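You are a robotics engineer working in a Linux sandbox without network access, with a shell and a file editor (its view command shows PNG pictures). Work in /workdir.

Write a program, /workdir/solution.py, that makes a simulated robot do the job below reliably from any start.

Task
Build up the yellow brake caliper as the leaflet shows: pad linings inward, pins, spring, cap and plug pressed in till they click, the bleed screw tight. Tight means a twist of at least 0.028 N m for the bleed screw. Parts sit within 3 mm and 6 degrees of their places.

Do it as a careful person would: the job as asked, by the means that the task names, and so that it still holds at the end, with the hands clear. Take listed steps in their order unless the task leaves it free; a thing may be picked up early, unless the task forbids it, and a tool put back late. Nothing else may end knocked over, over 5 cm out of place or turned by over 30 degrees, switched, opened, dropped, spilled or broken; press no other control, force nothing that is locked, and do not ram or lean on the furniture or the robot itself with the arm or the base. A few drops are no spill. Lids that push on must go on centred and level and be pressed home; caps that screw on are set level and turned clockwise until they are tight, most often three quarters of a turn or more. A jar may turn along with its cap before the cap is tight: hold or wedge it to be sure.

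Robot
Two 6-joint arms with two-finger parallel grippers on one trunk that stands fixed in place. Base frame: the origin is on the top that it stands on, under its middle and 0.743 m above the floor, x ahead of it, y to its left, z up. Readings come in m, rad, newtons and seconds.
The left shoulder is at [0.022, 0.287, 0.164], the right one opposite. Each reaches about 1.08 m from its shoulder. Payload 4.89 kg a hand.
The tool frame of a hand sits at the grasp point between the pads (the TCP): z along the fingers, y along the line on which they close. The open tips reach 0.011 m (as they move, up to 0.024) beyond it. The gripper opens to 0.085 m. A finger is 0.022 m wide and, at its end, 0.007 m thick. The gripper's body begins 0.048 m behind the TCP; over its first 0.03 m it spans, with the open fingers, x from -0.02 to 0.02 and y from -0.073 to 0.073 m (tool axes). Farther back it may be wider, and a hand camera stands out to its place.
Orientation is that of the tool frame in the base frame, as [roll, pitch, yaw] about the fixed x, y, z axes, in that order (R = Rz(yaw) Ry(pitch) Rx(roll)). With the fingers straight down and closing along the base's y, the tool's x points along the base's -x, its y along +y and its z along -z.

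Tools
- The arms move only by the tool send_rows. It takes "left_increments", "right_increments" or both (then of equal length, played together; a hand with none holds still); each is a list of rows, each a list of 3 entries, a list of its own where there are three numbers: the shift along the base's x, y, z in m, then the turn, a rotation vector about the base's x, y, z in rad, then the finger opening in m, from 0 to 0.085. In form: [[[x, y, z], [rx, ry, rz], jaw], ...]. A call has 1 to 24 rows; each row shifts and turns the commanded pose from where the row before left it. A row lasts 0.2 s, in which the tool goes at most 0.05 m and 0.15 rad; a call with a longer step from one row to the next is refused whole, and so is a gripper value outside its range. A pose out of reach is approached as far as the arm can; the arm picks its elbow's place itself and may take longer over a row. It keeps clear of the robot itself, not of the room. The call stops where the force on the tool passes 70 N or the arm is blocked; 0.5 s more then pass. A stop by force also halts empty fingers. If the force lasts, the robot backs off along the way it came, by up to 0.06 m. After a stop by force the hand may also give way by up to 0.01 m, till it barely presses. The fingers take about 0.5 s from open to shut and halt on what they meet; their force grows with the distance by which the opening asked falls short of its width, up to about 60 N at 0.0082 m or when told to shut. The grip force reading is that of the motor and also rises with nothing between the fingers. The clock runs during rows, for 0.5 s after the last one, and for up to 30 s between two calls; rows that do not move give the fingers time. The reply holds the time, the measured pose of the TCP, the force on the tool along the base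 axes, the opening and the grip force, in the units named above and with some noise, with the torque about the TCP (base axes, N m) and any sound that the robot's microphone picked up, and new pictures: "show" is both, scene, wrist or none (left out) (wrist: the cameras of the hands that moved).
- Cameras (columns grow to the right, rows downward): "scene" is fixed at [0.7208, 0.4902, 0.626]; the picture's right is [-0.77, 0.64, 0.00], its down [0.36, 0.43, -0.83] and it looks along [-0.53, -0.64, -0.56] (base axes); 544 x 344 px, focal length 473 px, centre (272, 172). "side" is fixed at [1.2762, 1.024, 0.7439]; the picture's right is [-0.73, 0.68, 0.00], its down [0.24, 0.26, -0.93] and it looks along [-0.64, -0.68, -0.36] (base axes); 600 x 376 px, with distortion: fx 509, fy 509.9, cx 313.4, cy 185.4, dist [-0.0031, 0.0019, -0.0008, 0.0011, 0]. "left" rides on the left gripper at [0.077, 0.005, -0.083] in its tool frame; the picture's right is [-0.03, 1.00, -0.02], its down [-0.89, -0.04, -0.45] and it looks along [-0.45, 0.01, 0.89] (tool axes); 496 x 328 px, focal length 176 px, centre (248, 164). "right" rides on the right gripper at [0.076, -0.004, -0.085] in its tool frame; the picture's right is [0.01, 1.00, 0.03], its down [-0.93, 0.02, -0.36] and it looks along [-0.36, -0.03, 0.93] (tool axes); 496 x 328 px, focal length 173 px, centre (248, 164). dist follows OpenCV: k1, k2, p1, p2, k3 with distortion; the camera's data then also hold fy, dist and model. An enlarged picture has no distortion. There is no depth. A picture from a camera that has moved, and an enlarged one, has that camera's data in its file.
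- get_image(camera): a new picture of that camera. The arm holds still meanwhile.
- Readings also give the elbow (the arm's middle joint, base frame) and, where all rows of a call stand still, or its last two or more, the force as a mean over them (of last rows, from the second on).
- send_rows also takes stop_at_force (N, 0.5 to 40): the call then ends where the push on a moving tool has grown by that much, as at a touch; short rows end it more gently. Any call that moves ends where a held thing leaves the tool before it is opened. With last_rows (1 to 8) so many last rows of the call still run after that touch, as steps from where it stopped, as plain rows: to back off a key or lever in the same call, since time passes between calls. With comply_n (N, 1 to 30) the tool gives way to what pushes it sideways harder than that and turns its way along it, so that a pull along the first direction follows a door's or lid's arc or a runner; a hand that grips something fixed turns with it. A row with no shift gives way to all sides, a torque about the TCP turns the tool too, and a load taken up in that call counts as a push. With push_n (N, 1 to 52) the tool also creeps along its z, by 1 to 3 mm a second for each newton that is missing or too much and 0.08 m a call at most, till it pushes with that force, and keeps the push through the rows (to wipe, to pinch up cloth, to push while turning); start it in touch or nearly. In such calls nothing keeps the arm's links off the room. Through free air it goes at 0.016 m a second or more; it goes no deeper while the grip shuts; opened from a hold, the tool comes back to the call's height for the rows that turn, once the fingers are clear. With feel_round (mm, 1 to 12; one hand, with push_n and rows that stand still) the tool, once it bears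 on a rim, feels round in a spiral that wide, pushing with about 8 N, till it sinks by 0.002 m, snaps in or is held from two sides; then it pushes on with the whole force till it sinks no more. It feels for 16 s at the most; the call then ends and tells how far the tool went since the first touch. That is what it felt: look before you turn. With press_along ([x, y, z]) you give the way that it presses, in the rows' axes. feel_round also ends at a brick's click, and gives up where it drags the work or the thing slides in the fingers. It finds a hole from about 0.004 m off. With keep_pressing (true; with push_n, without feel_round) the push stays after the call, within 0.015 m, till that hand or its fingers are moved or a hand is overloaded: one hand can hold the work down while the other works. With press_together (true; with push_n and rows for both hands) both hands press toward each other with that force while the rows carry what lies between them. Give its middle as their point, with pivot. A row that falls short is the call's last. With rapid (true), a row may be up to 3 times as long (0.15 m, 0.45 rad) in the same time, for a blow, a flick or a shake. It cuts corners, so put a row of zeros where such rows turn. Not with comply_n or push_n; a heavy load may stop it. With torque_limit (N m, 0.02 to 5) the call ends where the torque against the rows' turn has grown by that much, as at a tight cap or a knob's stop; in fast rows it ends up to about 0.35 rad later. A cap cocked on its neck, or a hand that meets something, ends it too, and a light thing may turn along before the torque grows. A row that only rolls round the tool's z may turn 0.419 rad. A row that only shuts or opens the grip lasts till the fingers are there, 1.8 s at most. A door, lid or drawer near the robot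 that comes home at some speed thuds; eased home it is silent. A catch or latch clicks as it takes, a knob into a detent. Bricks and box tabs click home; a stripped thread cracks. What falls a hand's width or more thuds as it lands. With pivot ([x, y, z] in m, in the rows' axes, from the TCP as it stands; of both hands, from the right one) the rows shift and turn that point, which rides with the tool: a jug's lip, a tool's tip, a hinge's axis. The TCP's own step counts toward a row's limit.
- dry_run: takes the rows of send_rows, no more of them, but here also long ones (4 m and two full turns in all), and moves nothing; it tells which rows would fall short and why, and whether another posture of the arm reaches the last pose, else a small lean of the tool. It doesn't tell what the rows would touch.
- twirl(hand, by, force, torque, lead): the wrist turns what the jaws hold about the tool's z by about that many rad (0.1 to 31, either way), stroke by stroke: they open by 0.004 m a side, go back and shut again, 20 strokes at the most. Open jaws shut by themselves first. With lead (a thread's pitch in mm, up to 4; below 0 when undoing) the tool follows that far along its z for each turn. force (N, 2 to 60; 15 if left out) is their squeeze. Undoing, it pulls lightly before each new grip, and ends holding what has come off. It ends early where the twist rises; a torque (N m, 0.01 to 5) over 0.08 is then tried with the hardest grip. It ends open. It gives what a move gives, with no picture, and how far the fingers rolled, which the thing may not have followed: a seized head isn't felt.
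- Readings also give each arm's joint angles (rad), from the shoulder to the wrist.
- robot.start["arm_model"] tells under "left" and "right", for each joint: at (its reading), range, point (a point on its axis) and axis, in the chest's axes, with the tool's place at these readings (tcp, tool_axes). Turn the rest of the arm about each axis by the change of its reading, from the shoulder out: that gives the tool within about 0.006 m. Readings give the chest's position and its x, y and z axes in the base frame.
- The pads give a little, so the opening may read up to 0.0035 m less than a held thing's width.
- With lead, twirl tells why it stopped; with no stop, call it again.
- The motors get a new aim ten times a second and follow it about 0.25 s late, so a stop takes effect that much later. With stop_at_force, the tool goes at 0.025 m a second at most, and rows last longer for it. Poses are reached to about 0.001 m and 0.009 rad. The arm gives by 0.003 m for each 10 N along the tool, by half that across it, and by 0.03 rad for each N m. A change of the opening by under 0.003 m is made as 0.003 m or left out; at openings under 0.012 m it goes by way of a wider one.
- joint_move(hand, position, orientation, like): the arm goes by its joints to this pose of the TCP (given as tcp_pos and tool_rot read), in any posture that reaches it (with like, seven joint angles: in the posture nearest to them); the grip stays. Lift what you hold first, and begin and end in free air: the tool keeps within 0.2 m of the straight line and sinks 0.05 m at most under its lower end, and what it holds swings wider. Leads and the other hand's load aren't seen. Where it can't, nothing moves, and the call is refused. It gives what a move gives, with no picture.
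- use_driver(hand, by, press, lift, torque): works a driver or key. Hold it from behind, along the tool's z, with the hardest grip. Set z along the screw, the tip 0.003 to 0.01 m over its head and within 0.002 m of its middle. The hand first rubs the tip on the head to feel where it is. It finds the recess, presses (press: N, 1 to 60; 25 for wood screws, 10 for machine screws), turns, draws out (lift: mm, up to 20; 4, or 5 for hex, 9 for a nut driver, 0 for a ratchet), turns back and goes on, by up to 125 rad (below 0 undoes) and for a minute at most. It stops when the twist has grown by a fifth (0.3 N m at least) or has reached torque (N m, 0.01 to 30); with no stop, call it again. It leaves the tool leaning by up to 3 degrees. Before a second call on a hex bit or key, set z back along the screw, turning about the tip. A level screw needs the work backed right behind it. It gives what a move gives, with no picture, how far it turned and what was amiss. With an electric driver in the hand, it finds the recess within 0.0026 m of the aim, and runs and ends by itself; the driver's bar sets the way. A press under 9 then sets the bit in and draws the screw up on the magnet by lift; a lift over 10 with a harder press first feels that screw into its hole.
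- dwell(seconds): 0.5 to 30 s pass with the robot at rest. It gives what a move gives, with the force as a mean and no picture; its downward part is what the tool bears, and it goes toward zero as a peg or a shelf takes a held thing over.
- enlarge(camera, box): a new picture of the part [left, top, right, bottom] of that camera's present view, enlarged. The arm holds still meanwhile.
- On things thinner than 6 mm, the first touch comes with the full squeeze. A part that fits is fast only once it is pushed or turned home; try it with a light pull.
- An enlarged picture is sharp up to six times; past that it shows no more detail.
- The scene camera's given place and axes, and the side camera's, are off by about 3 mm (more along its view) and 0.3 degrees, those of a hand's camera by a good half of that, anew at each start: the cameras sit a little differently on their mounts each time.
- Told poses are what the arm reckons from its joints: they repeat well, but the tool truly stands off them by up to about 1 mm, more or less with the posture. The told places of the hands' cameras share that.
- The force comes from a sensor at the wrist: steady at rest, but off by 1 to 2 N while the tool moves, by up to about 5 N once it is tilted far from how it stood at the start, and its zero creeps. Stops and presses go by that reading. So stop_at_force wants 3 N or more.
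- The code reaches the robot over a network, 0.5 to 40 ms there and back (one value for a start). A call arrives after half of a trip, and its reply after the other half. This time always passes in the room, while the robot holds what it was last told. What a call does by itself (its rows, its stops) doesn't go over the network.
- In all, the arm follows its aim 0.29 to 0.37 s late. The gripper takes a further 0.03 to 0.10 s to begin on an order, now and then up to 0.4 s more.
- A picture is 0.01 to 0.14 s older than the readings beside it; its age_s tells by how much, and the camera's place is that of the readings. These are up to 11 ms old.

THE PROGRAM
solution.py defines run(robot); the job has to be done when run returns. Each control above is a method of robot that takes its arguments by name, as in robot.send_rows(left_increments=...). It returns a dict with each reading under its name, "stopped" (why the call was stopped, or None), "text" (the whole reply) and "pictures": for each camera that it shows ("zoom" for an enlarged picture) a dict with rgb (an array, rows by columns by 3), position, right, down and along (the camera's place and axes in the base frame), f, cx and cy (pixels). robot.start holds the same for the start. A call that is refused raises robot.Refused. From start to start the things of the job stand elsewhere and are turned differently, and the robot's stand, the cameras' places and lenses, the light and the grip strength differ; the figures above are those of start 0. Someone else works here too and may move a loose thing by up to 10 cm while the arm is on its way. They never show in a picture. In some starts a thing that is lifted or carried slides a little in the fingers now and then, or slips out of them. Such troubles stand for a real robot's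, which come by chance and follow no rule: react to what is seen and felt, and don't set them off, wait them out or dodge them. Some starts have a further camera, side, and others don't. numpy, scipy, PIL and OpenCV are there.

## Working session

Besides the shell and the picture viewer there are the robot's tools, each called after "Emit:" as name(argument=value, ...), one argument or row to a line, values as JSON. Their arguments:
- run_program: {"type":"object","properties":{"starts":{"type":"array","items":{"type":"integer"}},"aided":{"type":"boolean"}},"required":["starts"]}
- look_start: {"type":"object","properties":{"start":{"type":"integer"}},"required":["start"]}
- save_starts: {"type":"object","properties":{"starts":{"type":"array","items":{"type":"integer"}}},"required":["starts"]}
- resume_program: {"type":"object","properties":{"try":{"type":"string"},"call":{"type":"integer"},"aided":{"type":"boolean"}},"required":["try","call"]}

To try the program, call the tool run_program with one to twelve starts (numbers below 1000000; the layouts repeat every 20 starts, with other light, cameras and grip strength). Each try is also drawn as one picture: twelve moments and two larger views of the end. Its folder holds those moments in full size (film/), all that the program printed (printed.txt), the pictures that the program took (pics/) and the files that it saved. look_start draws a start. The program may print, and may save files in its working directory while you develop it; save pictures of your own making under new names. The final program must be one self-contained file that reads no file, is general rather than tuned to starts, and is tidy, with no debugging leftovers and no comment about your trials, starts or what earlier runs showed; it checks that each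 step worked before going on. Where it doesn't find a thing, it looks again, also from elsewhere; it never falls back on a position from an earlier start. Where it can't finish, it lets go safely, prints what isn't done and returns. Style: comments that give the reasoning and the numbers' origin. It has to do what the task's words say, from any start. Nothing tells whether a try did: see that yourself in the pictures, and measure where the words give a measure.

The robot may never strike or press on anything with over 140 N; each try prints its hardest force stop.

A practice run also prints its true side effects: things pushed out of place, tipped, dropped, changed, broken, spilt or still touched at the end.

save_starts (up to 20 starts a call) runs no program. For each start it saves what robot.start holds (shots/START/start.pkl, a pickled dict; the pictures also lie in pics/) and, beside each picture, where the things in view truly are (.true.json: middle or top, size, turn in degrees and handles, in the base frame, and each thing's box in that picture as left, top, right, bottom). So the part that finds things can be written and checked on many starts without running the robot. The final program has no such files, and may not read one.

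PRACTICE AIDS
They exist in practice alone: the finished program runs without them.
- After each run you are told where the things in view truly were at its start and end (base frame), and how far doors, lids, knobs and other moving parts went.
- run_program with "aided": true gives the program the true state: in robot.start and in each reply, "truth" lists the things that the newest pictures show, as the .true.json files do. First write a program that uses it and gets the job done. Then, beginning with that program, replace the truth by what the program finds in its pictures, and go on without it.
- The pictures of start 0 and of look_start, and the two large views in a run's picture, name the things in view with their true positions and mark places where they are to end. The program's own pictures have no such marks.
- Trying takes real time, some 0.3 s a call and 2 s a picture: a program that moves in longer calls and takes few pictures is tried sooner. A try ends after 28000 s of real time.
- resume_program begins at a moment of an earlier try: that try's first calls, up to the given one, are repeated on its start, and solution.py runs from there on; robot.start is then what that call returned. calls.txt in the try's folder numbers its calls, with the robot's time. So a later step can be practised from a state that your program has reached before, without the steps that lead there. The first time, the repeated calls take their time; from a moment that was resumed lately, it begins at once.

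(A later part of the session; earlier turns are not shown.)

```bash
cd /workdir && ls runs/055_start273 runs/055_start273/film && grep -n "FALLEN" runs/055_start273/trace.txt | tail -30 && cat src/k_survey.py
```

```text
runs/055_start273:
calls.txt
film
film.png
log.pkl
pics
printed.txt
shot0.png
shot1.png
shot10.png
shot100.png
shot101.png
shot102.png
shot103.png
shot104.png
shot105.png
shot106.png
shot107.png
shot108.png
shot109.png
shot11.png
shot110.png
shot111.png
shot112.png
shot113.png
shot114.png
shot115.png
shot116.png
shot117.png
shot118.png
shot119.png
shot12.png
shot120.png
shot121.png
shot122.png
shot123.png
shot124.png
shot125.png
shot126.png
shot127.png
shot128.png
shot129.png
shot13.png
shot130.png
shot131.png
shot132.png
shot14.png
shot15.png
shot16.png
shot17.png
shot18.png
shot19.png
shot2.png
shot20.png
shot21.png
shot22.png
shot23.png
shot24.png
shot25.png
shot26.png
shot27.png
shot28.png
shot29.png
shot3.png
shot30.png
shot31.png
shot32.png
shot33.png
shot34.png
shot35.png
shot36.png
shot37.png
shot38.png
shot39.png
shot4.png
shot40.png
shot41.png
shot42.png
shot43.png
shot44.png
shot45.png
shot46.png
shot47.png
shot48.png
shot49.png
shot5.png
shot50.png
shot51.png
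shot52.png
shot53.png
shot54.png
shot55.png
shot56.png
shot57.png
shot58.png
shot59.png
shot6.png
shot60.png
shot61.png
shot62.png
shot63.png
shot64.png
shot65.png
shot66.png
shot67.png
shot68.png
shot69.png
shot7.png
shot70.png
shot71.png
shot72.png
shot73.png
shot74.png
shot75.png
shot76.png
shot77.png
shot78.png
shot79.png
shot8.png
shot80.png
shot81.png
shot82.png
shot83.png
shot84.png
shot85.png
shot86.png
shot87.png
shot88.png
shot89.png
shot9.png
shot90.png
shot91.png
shot92.png
shot93.png
shot94.png
shot95.png
shot96.png
shot97.png
shot98.png
shot99.png
solution.py
trace.txt

runs/055_start273/film:
00_0s.png
01_21s.png
02_42s.png
03_67s.png
04_96s.png
05_115s.png
06_164s.png
07_202s.png
08_254s.png
09_320s.png
10_366s.png
11_434s.png
# ---------------------------------------------------------------------------------------------
# Finding the things
# ---------------------------------------------------------------------------------------------

WORK_RADIUS = 0.6  # the job's things stand round the caliper; what is further off is another's

# A place where a loose part may lie. promise: how well its outline fits there. points: the foot of
# the camera's ray to it. reach: how far from there it may be. ground: the colour of what it would
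# lie on. ways: for each way that it can lie, its poses all round.
Site = collections.namedtuple("Site", "promise points reach ground ways")


class Survey:
    """Finds the things on the bench and keeps their places up to date."""

    def __init__(self, bench, parts):
        self.bench, self.rig, self.parts = bench, bench.rig, parts
        self.caliper, self.leaflet, self.block, self.rack = self.large = [
            Body(shape, None) for shape in (CALIPER, LEAFLET, BLOCK, RACK)]
        bench.things = self.large + parts
        self.wide_shots = [shot for shot in self.rig.first_shots if shot.camera.name != "side"]
        self.caliper_shots = []
        self.calibrated = set()

    def look_around(self):
        """Finds the large things. Till then the arms only draw back, rise and roll."""
        wanted = ((self.caliper, YELLOW), (self.leaflet, PAPER), (self.block, WOOD), (self.rack, WOOD))
        for furthest, height, rolls in ((0.45, 0.5, (-1.5, -2.85)), (0.35, 0.62, (-2.2, 0)), (0.27, 0.42, (-1, -2))):
            for roll in rolls:
                for hand in HANDS:
                    swing, reach, _, _ = bearings(hand, self.wide_shots[0].tools[hand])
                    goal = held_out(hand, swing, np.clip(reach - 0.04, 0.22, furthest), height, roll)
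                    self.rig.move(hand, *swung(hand, self.rig.tool(hand), goal))
                self.wide_shots += [self.rig.shot(hand) for hand in HANDS]
            self.wide_shots.append(self.rig.shot("scene"))
            if all(thing.pose or self.find_upright(thing, colour) for thing, colour in wanted):
                return
        raise Trouble("the caliper, the leaflet, the block and the rack were not all found")

    def candidates(self, shape, colour, count):
        """Poses on the bench where the colours suggest such a thing."""
        places = ColourMap(self.wide_shots, self.bench.height).places(
            shape, colour, self.bench.size, [thing for thing in self.large if thing.pose])
        return itertools.islice((pose for pose in itertools.islice(places, 40) if self.is_near(pose.p)), count)

    def is_near(self, place):
        return not on_a_foot(place) and (not self.caliper.pose or norm(place - self.caliper.pose.p) < WORK_RADIUS)

    def find_upright(self, thing, colour):
        """Tries the likely places of a thing with close-ups from all cameras, where they stand."""
        shape, others, found = thing.shape, self.bench.others(thing), []
        # The caliper tells the bench's height and the size; only the leaflet has a size of its own.
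        doubts = doubt(0.01, 0.004 if shape is CALIPER else 0.001, 0, 0.1, 0.04 * (shape in (CALIPER, LEAFLET)))
        for guess in self.candidates(shape, colour, 5):
            if thing is self.leaflet:
                shots = self.wide_shots[-8:]
                poses = [pose for size in (0.95, 1, 1.06)
                         for pose in spun(Pose(guess.p, guess.R, size), range(-12, 13, 4))]
            else:
                shots = self.rig.close_ups(self.rig.cameras, guess.out(shape.skin[::20]), 0.05, others)
                poses = spun(guess, np.arange(0, 180, 7.5))
            body = match_among(shape, poses, shots, 0.02 + shape.radius / 8, doubts, others)
            right_way_round(body, shots, doubts, others)
            if thing is self.caliper:
                calibrated_fit(body, shots + self.wide_shots, doubts, others)
            found.append((body, shots))
            if body.match > (LIKELY if thing is self.caliper else SURE):
                break
        best, shots = max(found, key=lambda entry: entry[0].match, default=(thing, []))
        if best.match < LIKELY:
            return False
        thing.pose = best.pose
        if thing is self.caliper:
            self.bench.height, self.bench.size, self.caliper_shots = thing.pose.p[2], thing.pose.s, shots
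            balance(thing, shots, others)
            right_way_round(thing, shots, doubts, others)
        if thing is self.rack:
            self.sort_out(thing, shots)  # the pads stand tall enough to be in an arm's way
        return True

    def calibrate(self, hand):
        """Looks at the caliper from three sides and at the hand's own fingers. That gives the true
        seat of its camera, and the caliper's place and size to about half a millimetre."""
        bench, rig, caliper = self.bench, self.rig, self.caliper
        if hand in self.calibrated:
            return
        # A sideways step gives the depth, a half turn the camera's own offset.
        poses = [pose for roll, aside in ((-1.5, 0.09), (-1.5, -0.09), (1.5, 0.09))
                 for pose in sorted(bench.viewpoints(hand, caliper.pose.p, aside),
                                    key=lambda pose: abs(Posture(hand, pose).roll - roll) + 10 * pose.p[2])[:1]]
        bench.make_way(hand, poses)
        rig.grip(hand, WIDE_OPEN)
        shots = []
        for pose in poses:
            bench.travel(hand, pose)
            shots += rig.close_ups([hand], caliper.pose.out(CALIPER.skin[::20]), 5 * MM)
        pads = box((-0.011, 0.011), (-0.05, 0.05), (-0.027, 0.011))
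        shots += rig.close_ups([hand], rig.tool(hand).out(pads), 4 * MM)
        doubts = doubt(0.01, 0.01, 0.001, 0.05, 0.03)
        self.caliper_shots += shots
        calibrated_fit(caliper, self.caliper_shots, doubts, bench.others(caliper))
        # The arm's told pose is off by up to 1 mm, and by another amount in each of the postures.
        if judge(caliper, shots, bench.others(), slack=1.2 * MM) < LIKELY:
            raise Trouble("the caliper does not show clearly from close by")
        self.calibrated.add(hand)
        balance(caliper, shots, bench.others(caliper))
        rise = caliper.pose.p[2] - bench.height
        bench.height, bench.size = caliper.pose.p[2], caliper.pose.s
        for thing in bench.others(caliper, self.leaflet):
            thing.pose = Pose(thing.pose.p + rise * Z, thing.pose.R, bench.size)

    def sort_out(self, holder, shots):
        """Looks in a holder's places for those of its parts that have yet to be seen."""
        for part in self.parts:
            shape, homes, play = HOMES.get(part.shape, (None,) * 3)
            if shape is not holder.shape or part.pose:
                continue
            if homes:
                poses = [holder.pose @ home for home in homes]
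                enough = SURE if part.traces else 0.3 if part.shape is PAD else LIKELY
                points = np.vstack([pose.out(part.shape.patch.corners) for pose in poses])
                closer = self.rig.close_ups([shot.camera.name for shot in shots], points, play)
                body = self.best_of(part, poses, play, closer or shots)
                # One that has fallen beside its place lies lower than it seems to.
                is_home = body.pose and min(norm(body.pose.p - pose.p) for pose in poses) < play + 4 * MM
                body.match *= part.trust(body) if is_home else 0
            else:
                body, enough = self.spot(part, shots[0]), PLAIN
            part.pose = body.pose if body.match >= enough else None

    def best_of(self, part, poses, reach, shots):
        """The best match for a part so far round some poses."""
        others, doubts = self.bench.others(part), doubt(3 * MM, 0.4 * MM, 0.003, 0.1)
        body = match_among(part.shape, poses, shots, reach, doubts, others, part.colour)
        if body.pose:
            body.match *= self.colour_weight(part, body, shots)
        return body

    def colour_weight(self, part, body, shots):
        """A match for a part counts for half where its colour does not show."""
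        if not part.colour:
            return 1
        return min(1, 0.5 + 1.7 * max(tint(body, shot, part.colour, self.bench.others(part)) for shot in shots))

    def confirm(self, part, shots):
        """Whether a part still lies where it was seen, give or take a few mm; measures it anew."""
        poses = spun(part.pose, (-20, 0, 20) if part.shape is SCREW else (0,))
        body = max((self.best_of(part, poses, reach, shots) for reach in (0, 5 * MM)), key=lambda body: body.match)
        if body.match >= LIKELY:
            part.pose = body.pose
        return body.match >= LIKELY

    def sites(self, part, shot):
        """Whatever has a part's colour and breadth in a picture from above, the plainest first. A
        long part that has fallen is better told by edges that belong to nothing else."""
        bench, shape = self.bench, part.shape
        scale, is_long = shot.scale(shot.at_height(shot.size / 2, bench.height)), shape.radius > 0.03
        if is_long and part.traces:
            sign, pixels = shape, strays(shot, shape.radius * scale)
        else:
            breadth = math.sqrt(np.sort(np.ptp(shape.patch.corners, axis=0))[:2].prod())
            sign, pixels = shape.patch, blobs(shot, part.kind.colour, breadth * scale)
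        for pixel in pixels:
            ray = shot.at_height(pixel, bench.height + np.arange(0.25, 110, 0.5) * MM)
            free = ray[shot.shows(ray, self.large)]
            if not len(free) or not shot.shows(ray[8:9], [self.leaflet])[0] or not self.is_near(free[0]):
                continue
            stands = spun(upright(free[0], 0, bench.size), range(0, 360, 6 if is_long else 15))
            ways = [[pose.shifted(shot.at_height(pixel, middle[2]) - middle) for stand in stands
                     for pose in [stand @ rest] for middle in [pose.out(sign.middle)]] for rest in RESTS[shape]]
            for promise, _ in sweep(shape, sum(ways, []), [shot], sign.radius, bench.others(part), part.colour)[:1]:
                yield Site(promise, free[:20], sign.radius, BENCH if len(free) == len(ray) else WOOD, ways)

    def spot(self, part, shot):
        """Looks closely at the most promising sites for a part. Returns the best match."""
        others, best, waiting = self.bench.others(part), Body(part.shape, None), []
        sites = self.sites(part, unexplained(shot, others))
        for count in (2, 4, 0) if part.traces and part.shape.radius > 0.03 else (3, 5, 20, 0, 0):
            waiting = sorted([*waiting, *itertools.islice(sites, count)], key=lambda site: site.promise)
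            if not waiting or best.match > PLAIN:
                break
            site = waiting.pop()
            for close in self.rig.close_ups([shot.camera.name], site.points, 2 * part.shape.radius):
                close = unexplained(close, others)
                for poses in site.ways:
                    body = self.best_of(part, poses, site.reach, [close])
                    if body.match > best.match:
                        body.match = plainness(body, close, [site.ground], others) * part.trust(body)
                    best = max(best, body, key=lambda body: body.match)
        return self.as_fallen(part, best.pose, shot.pose.p) if part.traces and best.match > 0.15 else best

    def as_fallen(self, part, pose, eye):
        """A part that has fallen may lie aslant on anything. Looks at it from both sides, and fits
        it freely from round the level pose that it seemed to have from the eye."""
        shape, middle, shots = part.shape, pose.out(part.shape.middle), []
        for side in (-1, 1):
            self.bench.go_over(middle + side * 0.05 * np.cross(pose.R[:, 0], Z))
            shots += self.rig.close_ups([self.bench.busy], pose.out(shape.skin), 0.025)
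            self.calibrate(self.bench.busy)
        level, others = Body(shape, pose), self.bench.others(part)
        if len(shots) < 2:
            return level
        shots = [unexplained(shot, others) for shot in shots]
        axes = upright(middle, pose.yaw)
        tilted = [Body(shape, tipped(pose, axes, tip).shifted(nearer * MM * unit(eye - middle)))
                  for tip in box((-50, -25, 0, 25, 50), (-15, 0, 15), [0]) for nearer in (-3, 5, 13)
                  if shape is not PIN or not tip[0]]
        free = max(tilted, key=lambda body: fit(body, shots, doubt(5 * MM, 5 * MM, 0.2, 0.2), [6 * MM, *NEAR], others))
        fit(level, shots, doubt(3 * MM, 0.7 * MM, 0.003, 0.1), NEAR, others)
        best = level if level.match > free.match - 0.08 else free
        best.match *= self.colour_weight(part, best, shots)
        best.match = max(plainness(best, shot, [BENCH, WOOD], others) for shot in shots) * part.trust(best)
        return best

    def in_hole(self, part, shots, likely=()):
        """The best match for a part that sits in the caliper, at a likely pose or anywhere along its
        way in: the fingers may have slid along it, and a click takes it in by itself."""
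        backs = np.arange(0, part.kind.stroke, 5 * MM)
        return self.settled(part, [*likely, *(on_way(part, part.seat, self.caliper, back) for back in backs)], shots)

    def settled(self, part, poses, shots):
        """Fits a part that sits in its hole, from several first poses; the first is the likeliest.
        The hole holds it sideways but lets it tilt: a pin that is half out droops by some 4 degrees,
        till its point is in the far pad."""
        kind, caliper = part.kind, self.caliper.pose
        mouth = Pose(caliper.out(part.seat.out(kind.nose) - (kind.stroke - 6 * MM) * kind.way), caliper.R)
        play = 2 * MM if part.shape in (PAD, SPRING) else 0.3 * MM
        spin = 0.1 if part.shape is SCREW else 0.02
        turns, bodies = {PIN: [ZERO, 4 * X], SCREW: [ZERO, -20 * Z, 20 * Z]}.get(part.shape, [ZERO]), []
        for pose, by in itertools.product(poses, turns):
            loose = 0.2 if part.shape is PIN and short_of_seat(part, pose, self.caliper)[0] < 18 * MM else 1
            doubts = np.array([*np.maximum(play, 3 * MM * np.abs(kind.way)), 0.04 * loose, 0.04 * loose, spin, 0])
            body = Body(part.shape, tipped(pose, mouth, loose * by))
            bodies.append(body)
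            fit(body, shots, doubts, NEAR, self.bench.others(part), hinge=mouth)
            if part.shape in (PLUG, CAP):  # the bare boss and screw have much the same outlines
                body.match *= self.colour_weight(part, body, shots)
        # A pose that is mostly hidden matches too easily, so the number of edge points counts as well.
        # The likeliest is ahead by what chance can make of so few points.
        return max(bodies, key=lambda body: body.match + 0.15 * math.log1p(body.points) +
                   (body in bodies[:len(turns)]) * max(0.04, 1 / math.sqrt(20 + body.points)))

    def follow(self, holder, shots):
        """Measures a holder again, as someone may have moved it along with what is on it."""
        before, others = holder.pose, self.bench.others(holder)
        riders = [part for part in others if part in self.parts and
                  np.all(np.abs(before.into(part.pose.p)[:2]) < holder.shape.corners.max(0)[:2])]
        doubts, near = doubt(5 * MM, 0.3 * MM, 0, 0.05), Body(holder.shape, before)
        if fit(near, shots, doubts, NEAR, others) < LIKELY and near.points > 100:
            near = match_among(holder.shape, spun(before, range(-40, 41, 5)), shots, 0.11, doubts, self.large[:2])
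        if near.match > LIKELY and near.points > 100:
            holder.pose = near.pose
            for part in riders:
                part.pose = holder.pose @ before.inverse() @ part.pose

    def places_for(self, part):
        """Where to look: where it last was, in its holder, where its colour shows, round the caliper."""
        yield from part.traces[:2]
        yield from (holder.pose.p for holder in self.large if holder.shape is HOMES.get(part.shape, [None])[0])
        yield from (place + 0.13 * way for place in part.traces[:1] for way in (X, -X, Y, -Y))
        self.wide_shots += [self.rig.shot(name) for name in (*HANDS, "scene")]
        since_moved = self.wide_shots[-3:] if part.traces else self.wide_shots
        specks = ColourMap(since_moved, self.bench.height).specks(part.kind.colour, self.large)
        yield from itertools.islice(filter(self.is_near, itertools.islice(specks, 20)), 3)
        yield from (self.caliper.pose.out((x, y, 0)) for x in (-0.2, 0.2, 0, -0.4, 0.4) for y in (0.12, -0.08))

    def find(self, part):
        """Looks for a part from above, place after place, till it is sure or has looked everywhere."""
        seen, found = [], [Body(part.shape, None)]
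        for place in self.places_for(part):
            place = place * (1, 1, 0) + self.bench.height * Z
            under_leaflet = LEAFLET.clearance(self.leaflet.pose.into([place])) < 0.01
            if under_leaflet or any(norm(place - other) < 0.04 for other in seen):
                continue
            seen.append(place)
            for shot in self.bench.look_at(place, 0.12):
                for holder in (self.block, self.rack):
                    if norm(holder.pose.p - place) < 0.2:
                        self.follow(holder, [shot])
                        self.sort_out(holder, [shot])
                if part.pose:
                    return
                if part.traces and norm(self.caliper.pose.p - place) < 0.12:
                    seated = (self.caliper.pose @ part.seat).out(part.shape.skin)
                    found.append(self.in_hole(part, self.close_look(shot.camera.name, seated, part.kind.stroke)))
                if found[-1].match < PLAIN:
                    found.append(self.spot(part, shot))
            # Two fair matches at one place count for as much as a plain one.
            fair = [body.pose.p for body in found if body.match > (LIKELY + SURE) / 2]
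            if found[-1].match > PLAIN or any(norm(a - b) < 3 * MM for a, b in itertools.combinations(fair, 2)):
                break
        best = max(found, key=lambda body: body.match)
        if best.match < LIKELY:
            raise DeadEnd("it was not found")
        part.pose = best.pose

    def tell_ends(self, cap):
        """Settles which way round the cap lies. Its ends have the same outline, but the open one is
        half as bright in the middle as on its rim, or less; the closed one is even."""
        shots = self.rig.close_ups([self.bench.busy], cap.pose.out(CAP.skin), 8 * MM)
        if not shots or abs(unit(cap.pose.into(shots[0].pose.p))[2]) < 0.45:
            self.bench.look_at(cap.pose.out(0.16 * Z), 0.05)
            shots = self.rig.close_ups([self.bench.busy], cap.pose.out(CAP.skin), 8 * MM)
        if shots and self.confirm(cap, shots):
            shot, top_shows = shots[0], cap.pose.into(shots[0].pose.p)[2] > 0
            end = ZERO if top_shows else -CAP_LENGTH * Z
            rings = (cap.pose.out(MM * circle(end, 2, radius)) for radius in (2.4, 5.2))
            middle, rim = (np.median(sample(shot.smooth(0.7)[0], shot.project(ring))) for ring in rings)
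            if (middle < 0.7 * rim) == top_shows:
                cap.pose = cap.pose @ at(0, 0, -CAP_LENGTH, 0, 180 * Y)

    def clearings(self):
        """Three free places of the bench near the caliper."""
        places = ColourMap(self.wide_shots, self.bench.height).clearings(self.caliper.pose.p, self.large)
        return list(itertools.islice(places, 3))

    def close_look(self, hand, points, margin=0.025):
        """Close-ups near the caliper, from the hand and the fixed cameras. An arm's told pose is off
        by up to 1 mm, so the caliper is measured anew by its camera, and the others are tied to that."""
        caliper, fixed = self.caliper, [name for name in self.rig.cameras if name not in HANDS]
        covers = [thing for thing in self.bench.things if thing.pose and thing is not caliper]
        shots = self.rig.close_ups([hand], points, max(margin, 0.025))
        if hand in self.calibrated:
            fit(caliper, shots, doubt(0.7 * MM, 0.1 * MM, 0, 0.001), FINE, covers)
        for shot in self.rig.close_ups(fixed, points, max(margin, 0.025), [self.leaflet]):
            gauge = Body(CALIPER, caliper.pose)
            if fit(gauge, [shot], doubt(1.5 * MM, 1.5 * MM), NEAR[1:], covers) > LIKELY:
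                shot.told = shot.told.shifted(caliper.pose.p - gauge.pose.p)
                shots.append(shot)
        return shots
```

View /workdir/runs/055_start273/shot131.png

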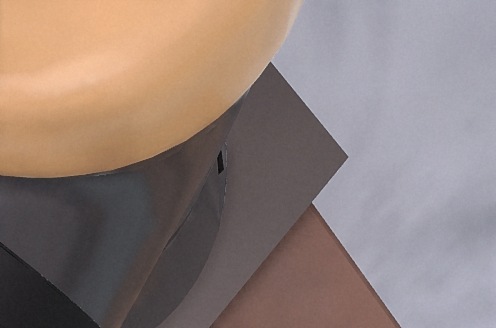

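```bash
cd /workdir && tail -60 runs/055_start273/trace.txt | cut -c1-220; cat dev/debug.py
```

```text
 411.0  fit#958 match_among PAD [-14.8, 534.0, -3.5] [-90.0, -0.0, 12.9] s0.997 d[1.2, -0.4, -0.0] m0.05 n201 ['le130']
 411.0  fit#959 match_among PAD [31.2, 483.6, -3.4] [-90.0, -0.0, -89.9] s0.997 d[-0.2, -0.5, 0.0] m0.33 n219 ['le130']
 411.0  fit#960 match_among PAD [-33.3, 501.1, -3.4] [-90.0, 0.0, 64.6] s0.997 d[-0.8, 0.2, 0.0] m0.06 n189 ['le130']
 411.0  fit#961 match_among PAD [-13.9, 534.5, 6.1] [90.0, -0.0, -168.1] s0.997 d[-0.0, 0.1, 0.0] m0.03 n123 ['le130']
 411.0  fit#962 match_among PAD [-3.8, 443.9, 6.1] [90.0, -0.0, 0.1] s0.997 d[0.5, -0.2, -0.0] m0.71 n92 ['le130']
 411.0  fit#963 match_among PAD [31.8, 479.6, 6.1] [90.0, 0.0, 90.1] s0.997 d[0.4, -0.2, -0.0] m0.58 n102 ['le130']
 411.0  fit#964 match_among PAD [-39.6, 479.6, 6.1] [90.0, 0.0, -90.0] s0.997 d[0.4, -2.4, -0.0] m0.56 n99 ['le130']
 411.0  fit#965 <lambda> PAD [-5.3, 459.1, 26.4] [52.0, -10.9, -0.7] s0.997 d[4.4, -0.9, -2.0] m0.42 n242 ['le131', 'le132']
 411.0  fit#966 <lambda> PAD [-2.3, 459.7, 33.6] [50.9, -12.9, -0.7] s0.997 d[4.6, -0.7, -2.3] m0.40 n246 ['le131', 'le132']
 411.0  fit#967 <lambda> PAD [0.4, 460.3, 41.5] [49.5, -16.3, -1.1] s0.997 d[4.5, -0.3, -1.9] m0.42 n244 ['le131', 'le132']
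 411.0  fit#968 <lambda> PAD [1.0, 461.7, 25.9] [45.1, 4.2, 4.8] s0.997 d[5.8, 1.6, -3.0] m0.12 n236 ['le131', 'le132']
 411.0  fit#969 <lambda> PAD [1.7, 461.4, 34.3] [42.5, -1.0, 2.1] s0.997 d[3.7, 0.9, -2.1] m0.08 n234 ['le131', 'le132']
 411.0  fit#970 <lambda> PAD [1.3, 461.9, 43.6] [41.1, -2.2, 2.4] s0.997 d[0.5, 1.1, -0.3] m0.05 n250 ['le131', 'le132']
 411.0  fit#971 <lambda> PAD [3.4, 461.5, 26.8] [49.1, 12.2, 0.8] s0.997 d[3.4, 1.5, -1.6] m0.44 n242 ['le131', 'le132']
 411.0  fit#972 <lambda> PAD [7.3, 462.1, 33.7] [47.9, 14.9, 1.0] s0.997 d[4.5, 1.8, -2.2] m0.48 n220 ['le131', 'le132']
 411.0  fit#973 <lambda> PAD [11.4, 462.3, 40.4] [47.3, 18.5, 1.3] s0.997 d[5.8, 1.7, -2.9] m0.48 n256 ['le131', 'le132']
 411.0  fit#974 <lambda> PAD [-6.5, 448.2, 16.5] [70.2, -7.9, -0.4] s0.997 d[1.5, -0.9, -1.1] m0.45 n236 ['le131', 'le132']
 411.0  fit#975 <lambda> PAD [-3.3, 447.8, 23.8] [69.9, -8.5, -0.4] s0.997 d[1.9, -1.5, -1.3] m0.45 n234 ['le131', 'le132']
 411.0  fit#976 <lambda> PAD [0.2, 447.0, 31.0] [70.8, -9.1, -0.5] s0.997 d[2.6, -2.7, -1.5] m0.46 n232 ['le131', 'le132']
 411.0  fit#977 <lambda> PAD [3.1, 446.9, 14.3] [73.8, 21.2, 2.1] s0.997 d[7.9, -2.2, -3.6] m0.74 n182 ['le131', 'le132']
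 411.0  fit#978 <lambda> PAD [6.6, 447.7, 21.2] [71.0, 22.1, 2.3] s0.997 d[8.6, -1.8, -4.2] m0.58 n184 ['le131', 'le132']
 411.0  fit#979 <lambda> PAD [10.2, 447.0, 28.6] [71.3, 22.0, 1.6] s0.997 d[9.4, -2.7, -4.3] m0.81 n184 ['le131', 'le132']
 411.0  fit#980 <lambda> PAD [3.6, 448.7, 15.2] [69.6, 22.3, 1.6] s0.997 d[5.2, -0.4, -2.4] m0.77 n184 ['le131', 'le132']
 411.0  fit#981 <lambda> PAD [7.2, 447.8, 22.5] [70.5, 22.1, 1.6] s0.997 d[6.0, -1.6, -2.6] m0.78 n188 ['le131', 'le132']
 411.0  fit#982 <lambda> PAD [10.8, 447.5, 29.8] [70.0, 22.3, 1.5] s0.997 d[6.8, -2.2, -2.8] m0.80 n188 ['le131', 'le132']
 411.0  fit#983 <lambda> PAD [-7.8, 443.9, 4.2] [90.9, -9.6, -0.5] s0.997 d[-1.8, 0.2, 1.2] m0.61 n248 ['le131', 'le132']
 411.0  fit#984 <lambda> PAD [-4.3, 443.4, 11.6] [90.9, -9.8, -0.5] s0.997 d[-1.0, -0.6, 1.0] m0.62 n248 ['le131', 'le132']
 411.0  fit#985 <lambda> PAD [-1.0, 443.0, 18.7] [91.0, -10.5, -0.6] s0.997 d[-0.6, -1.4, 0.6] m0.63 n248 ['le131', 'le132']
 411.0  fit#986 <lambda> PAD [-4.0, 444.0, 3.9] [89.4, 3.6, 0.3] s0.997 d[0.8, 0.3, 0.7] m0.71 n214 ['le131', 'le132']
 411.0  fit#987 <lambda> PAD [-1.1, 443.5, 10.9] [89.6, 1.4, 0.2] s0.997 d[0.9, -0.5, 0.2] m0.70 n216 ['le131', 'le132']
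 411.0  fit#988 <lambda> PAD [2.6, 443.1, 18.1] [89.6, 2.1, 0.2] s0.997 d[1.8, -1.3, -0.1] m0.71 n216 ['le131', 'le132']
 411.0  fit#989 <lambda> PAD [-2.8, 444.3, 3.2] [86.8, 12.7, 0.9] s0.997 d[0.8, 0.5, 0.1] m0.71 n196 ['le131', 'le132']
 411.0  fit#990 <lambda> PAD [0.6, 443.8, 10.2] [86.8, 12.5, 0.9] s0.997 d[1.4, -0.2, -0.4] m0.75 n196 ['le131', 'le132']
 411.0  fit#991 <lambda> PAD [4.1, 443.3, 17.3] [86.9, 12.5, 0.9] s0.997 d[2.1, -1.0, -0.7] m0.74 n202 ['le131', 'le132']
 411.0  fit#992 <lambda> PAD [-11.2, 444.7, -8.1] [90.4, -1.8, -0.1] s0.997 d[-7.2, -0.3, 4.1] m0.68 n212 ['le131', 'le132']
 411.0  fit#993 <lambda> PAD [-7.7, 444.3, -1.0] [90.4, -1.9, -0.2] s0.997 d[-6.6, -1.1, 3.8] m0.68 n214 ['le131', 'le132']
 411.0  fit#994 <lambda> PAD [-4.6, 443.8, 6.3] [90.4, -3.1, -0.2] s0.997 d[-6.2, -1.9, 3.6] m0.71 n216 ['le131', 'le132']
 411.0  fit#995 <lambda> PAD [-10.0, 444.8, -9.0] [89.5, 4.9, 0.4] s0.997 d[-5.2, -0.2, 3.3] m0.68 n210 ['le131', 'le132']
 411.0  fit#996 <lambda> PAD [-6.5, 444.4, -1.8] [89.5, 4.5, 0.4] s0.997 d[-4.5, -1.0, 3.0] m0.68 n214 ['le131', 'le132']
 411.0  fit#997 <lambda> PAD [-2.4, 443.9, 5.8] [89.2, 6.6, 0.2] s0.997 d[-3.2, -1.8, 3.1] m0.70 n214 ['le131', 'le132']
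 411.0  fit#998 <lambda> PAD [-8.6, 445.0, -11.6] [94.1, 15.1, 1.4] s0.997 d[-3.0, -0.1, 0.7] m0.68 n296 ['le131', 'le132']
 411.0  fit#999 <lambda> PAD [-5.0, 444.5, -4.2] [94.2, 15.3, 1.3] s0.997 d[-2.2, -0.9, 0.5] m0.70 n284 ['le131', 'le132']
 411.0  fit#1000 <lambda> PAD [-1.4, 444.0, 3.1] [94.1, 15.4, 1.3] s0.997 d[-1.4, -1.7, 0.4] m0.71 n290 ['le131', 'le132']
 411.0  fit#1001 <lambda> PAD [-2.0, 455.6, -25.5] [134.0, -15.0, -0.8] s0.997 d[0.1, 2.7, 0.1] m0.17 n456 ['le131', 'le132']
 411.0  fit#1002 <lambda> PAD [0.1, 454.8, -17.7] [133.6, -13.4, -0.7] s0.997 d[-0.6, 1.7, 0.4] m0.17 n466 ['le131', 'le132']
 411.0  fit#1003 <lambda> PAD [3.1, 454.5, -10.3] [133.9, -13.0, -0.7] s0.997 d[-0.4, 1.1, 0.3] m0.17 n476 ['le131', 'le132']
 411.0  fit#1004 <lambda> PAD [-4.0, 452.0, -26.1] [141.2, 2.8, -0.9] s0.997 d[0.8, -0.9, -0.3] m0.03 n396 ['le131', 'le132']
 411.0  fit#1005 <lambda> PAD [-0.8, 454.4, -18.7] [132.8, 6.7, 0.5] s0.997 d[1.2, 1.2, -0.4] m0.18 n466 ['le131', 'le132']
 411.0  fit#1006 <lambda> PAD [2.2, 455.1, -11.5] [134.6, 0.7, 0.1] s0.997 d[1.4, 1.6, -0.6] m0.18 n482 ['le131', 'le132']
 411.0  fit#1007 <lambda> PAD [-10.0, 454.7, -24.3] [132.8, 12.3, 0.9] s0.997 d[-2.4, 1.9, 1.3] m0.18 n474 ['le131', 'le132']
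 411.0  fit#1008 <lambda> PAD [-6.8, 454.9, -17.0] [133.9, 14.1, 1.0] s0.997 d[-2.1, 1.8, 1.1] m0.20 n474 ['le131', 'le132']
 411.0  fit#1009 <lambda> PAD [-3.9, 454.8, -9.6] [134.5, 15.6, 1.1] s0.997 d[-1.9, 1.4, 1.1] m0.20 n470 ['le131', 'le132']
 411.0  fit#1010 as_fallen PAD [-3.8, 443.8, 6.1] [90.0, 0.0, 0.1] s0.997 d[-0.1, -0.0, 0.0] m0.71 n214 ['le131', 'le132']
 411.0 PRINT front pad: neither hand has room to take it
 411.0 PRINT Stopped: the front pad could not be put in. Not fitted: front pad, first pin, second pin, spring, bleed screw, inlet plug, dust cap
 411.0  way left [-1.73  0.11  0.25 -0.95] [-1.73  0.27  0.6  -1.5 ] room [1. 1.] top 0.60 n 13
 431.4 fold travel l 13  [148.1, 707.6, 600.4] F [-0.4, 0.0, -0.4] gap 85.1 0.1 {'head pan, tilt': [-0.134, 1.012]}
 431.4  way right [ 1.14  0.27  0.6  -1.5 ] [ 0.3   0.27  0.6  -1.5 ] room [1. 1.] top 0.60 n 9
 433.9 fold travel r 9  [277.5, -212.9, 600.1] F [-0.4, -0.1, 1.2] gap 14.8 0.1 {'head pan, tilt': [-0.134, 1.012]}
 433.9 PRINT real 792 s, cpu 248, 133 pictures, 226 MB
# ---- development only: records pictures, calls and fits ----
import pickle, time, traceback
_LOG=open('trace.txt','w'); _SHOTS=[]; _FITS=[]; _T0=time.time(); _RIG=[]
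def say(*a):
    print('%6.1f'%(_RIG[0].readings['clock'] if _RIG else 0),*a,file=_LOG,flush=True)
def _pp(p): return f"{(p.p*1000).round(1).tolist()} {(Rotation.from_matrix(p.R).as_euler('xyz')/DEG).round(1).tolist()} s{p.s:.3f}"
_NAMES={id(v):k for k,v in list(globals().items()) if isinstance(v,Shape)}
_si=Shot.__init__
def _shot_init(self,camera,picture,readings):
    _si(self,camera,picture,readings)
    if _RIG and any(picture is p for p in _RIG[0].pictures.values()): return
    self.n=len(_SHOTS); q=dict(picture); q['rgb']=f'shot{self.n}.png'; cv2.imwrite(q['rgb'],np.asarray(picture['rgb'],np.uint8))
    _SHOTS.append(dict(q,cam=camera.name,read={k:v for k,v in readings.items() if k not in('pictures','text','truth','arm_model')}))
Shot.__init__=_shot_init
_ri=Rig.__init__
def _rig_init(self,robot):
    _ri(self,robot); _RIG.append(self)
Rig.__init__=_rig_init
_fit=fit
def fit(body,shots,doubts,reaches,others=(),calibrate=False,hinge=None):
    before=body.pose; m=_fit(body,shots,doubts,reaches,others,calibrate,hinge)
    name=_NAMES.get(id(body.shape),'?'); caller=traceback.extract_stack(limit=2)[0].name
    _FITS.append(dict(shape=name,pose=(body.pose.p,body.pose.R,body.pose.s),before=(before.p,before.R,before.s),hand=body.hand,shots=[s.n for s in shots],cams=[(s.pose.p,s.pose.R) for s in shots],match=m,caller=caller,
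        others=[(_NAMES.get(id(o.shape)),(o.pose.p,o.pose.R,o.pose.s),o.hand) for o in others if o is not body]))
    say(f' fit#{len(_FITS)-1} {caller} {name} {_pp(body.pose)} d{((body.pose.p-before.p)*1000).round(1).tolist()} m{m:.2f} n{body.points}',[s.camera.name[:2]+str(s.n) for s in shots])
    return m
_call=Rig.call; _N=[0,None]
def _rig_call(self,control,**a):
    r=_call(self,control,**a); l=self.readings; _N[0]+=1
    h=a.get('hand') or next((k.split('_')[0] for k in a if k.endswith('increments')),_N[-1] or 'left'); _N[1:]=[h]
    st=[f.name for f in traceback.extract_stack(limit=7)[:-1] if f.name not in('move','shift','stay')][-2:]
    say(*st,h[0],len(a.get(h+'_increments',[])),{k:v for k,v in a.items() if not k.endswith('increments') and k!='hand'} or '',(np.array(l[h+'_tcp_pos'])*1000).round(1).tolist(),'F',self.force(h).round(1).tolist(),'gap',round(self.gap(h)*1000,1),l[h+'_gripper_force'],*(['T',l[h+'_torque'][2],'j',l[h+'_joint angles'][-1]] if 'tighten' in st else []),
        {k:v for k,v in l.items() if not k.startswith(('left_','right_','chest','stopped in')) and v and 'joints allow' not in k and k not in('clock','text','pictures','truth','arm_model','stops so far')} or '')
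    return r
Rig.call=_rig_call
_way=Room.way
def _room_way(self,hand,start,goal,jaw,load,reaches):
    r=_way(self,hand,start,goal,jaw,load,reaches); say(' way',hand,bearings(hand,start).round(2),bearings(hand,goal).round(2),r and 'room %s top %.2f n %d'%(self.along(hand,r,jaw,load).min(0).round(2),max(p.p[2] for p in r),len(r))); return r
Room.way=_room_way
class _Spy:
    def __init__(s,r): s._r=r
    def __getattr__(s,k): return getattr(s._r,k)
    def dry_run(s,**a):
        r=s._r.dry_run(**a); b=[v for k,v in r.items() if 'fall short' in k]
        if b: say(' DRY',b[0][:400])
        return r
_cp=Job.choose_plan
def _choose_plan(self,part,begun):
    p=_cp(self,part,begun); say('PLAN',part.name,p.hand,'begun'*bool(begun),'REST'*bool(p.rest),'lean %.0f cost %.2f short %.3f'%(part.pose.lean/DEG,p.grip.cost,p.grip.short),[bearings(p.hand,t).round(2).tolist() for t in p.tools[:2]]); return p
Job.choose_plan=_choose_plan
_me=Job.measure
def _measure(self,part,hand):
    r=_me(self,part,hand); say('MEASURE',part.name,'fast'*bool(part.fast),((self.caliper.pose.into(part.pose.p)-part.seat.p)/MM).round(1),round(part.pose.lean/DEG,1)); return r
Job.measure=_measure
_print=print
def print(*a,**k):
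    _print(*a,**k)
    if not k: say('PRINT',*a)
_run=run
def run(robot):
    try: _run(_Spy(robot))
    except Exception: 
        say(traceback.format_exc()); print(traceback.format_exc()[-600:])
    pickle.dump((_SHOTS,_FITS),open('log.pkl','wb'))
    import resource; print('real %.0f s, cpu %.0f, %d pictures, %d MB'%(time.time()-_T0,time.process_time(),len(_SHOTS),resource.getrusage(0).ru_maxrss/1024))
```

```bash
cd /workdir && grep -n "as_fallen\|PRINT\|PLAN\|MEASURE" runs/055_start273/trace.txt | cut -c1-200
```

```text
41:  11.8 PLAN back pad right   lean 0 cost 0.00 short 0.000 [[1.11, 0.65, 0.09, -0.24], [1.08, 0.47, 0.1, 2.73]]
65:  59.0 PRINT back pad: stopped in row 5 (right hand): the held thing left the tool; the commanded pose is now the measured one
73:  60.6 PLAN back pad right   lean 0 cost 0.00 short 0.000 [[1.11, 0.65, 0.09, 2.9], [1.08, 0.46, 0.1, -0.42]]
124:  98.2 MEASURE back pad  [ 0.3 -0.2 -0. ] 0.8
125:  98.2 PLAN front pad right   lean 0 cost 0.00 short 0.000 [[1.21, 0.65, 0.09, -0.14], [1.17, 0.46, 0.1, -0.32]]
140: 114.6 PRINT front pad: stopped in row 4 (right hand): the held thing left the tool; the commanded pose is now the measured one
211: 133.7  fit#136 as_fallen PAD [246.4, 219.6, 17.9] [90.0, -0.0, 78.1] s1.000 d[0.5, -1.1, -0.0] m0.57 n442 ['ri47', 'ri48']
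212: 133.7 PRINT front pad: neither hand has room to take it
305: 160.6  fit#223 as_fallen PAD [184.0, 229.3, 17.5] [90.0, 0.0, -103.4] s1.000 d[-1.1, -0.6, 0.1] m0.30 n487 ['ri54', 'ri55']
374: 180.7  fit#286 as_fallen PAD [246.5, 219.9, 17.4] [90.0, -0.0, 78.1] s1.000 d[0.6, -0.7, -0.0] m0.57 n442 ['ri59', 'ri60']
375: 180.7 PRINT front pad: neither hand has room to take it
468: 209.5  fit#373 as_fallen PAD [184.1, 230.1, 17.4] [90.0, -0.0, -102.4] s1.000 d[-0.4, 0.7, 0.0] m0.37 n490 ['ri66', 'ri67']
561: 234.3  fit#460 as_fallen PAD [213.7, 260.0, 17.4] [90.0, -0.0, 169.8] s1.000 d[-1.2, 1.1, 0.0] m0.25 n502 ['ri73', 'ri74']
654: 256.1  fit#547 as_fallen PAD [218.1, 191.3, 17.4] [90.0, -0.0, -12.0] s1.000 d[0.9, 0.4, -0.0] m0.16 n441 ['ri80', 'ri81']
749: 280.5  fit#634 as_fallen PAD [218.0, 220.2, 32.7] [90.0, -0.0, 77.9] s1.000 d[1.6, 2.1, -0.2] m0.22 n664 ['ri87', 'ri88']
907: 326.0  fit#780 as_fallen PAD [181.9, 213.5, 17.3] [90.0, 0.0, -101.3] s1.000 d[1.1, 2.9, -0.1] m0.16 n348 ['ri103', 'ri104']
1020: 349.2  fit#889 as_fallen PAD [195.1, 266.0, 17.4] [90.0, 0.0, 167.1] s1.000 d[-0.2, -3.5, 0.0] m0.25 n328 ['ri117', 'ri118']
1158: 411.0  fit#1010 as_fallen PAD [-3.8, 443.8, 6.1] [90.0, 0.0, 0.1] s0.997 d[-0.1, -0.0, 0.0] m0.71 n214 ['le131', 'le132']
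1159: 411.0 PRINT front pad: neither hand has room to take it
1160: 411.0 PRINT Stopped: the front pad could not be put in. Not fitted: front pad, first pin, second pin, spring, bleed screw, inlet plug, dust cap
1165: 433.9 PRINT real 792 s, cpu 248, 133 pictures, 226 MB
```

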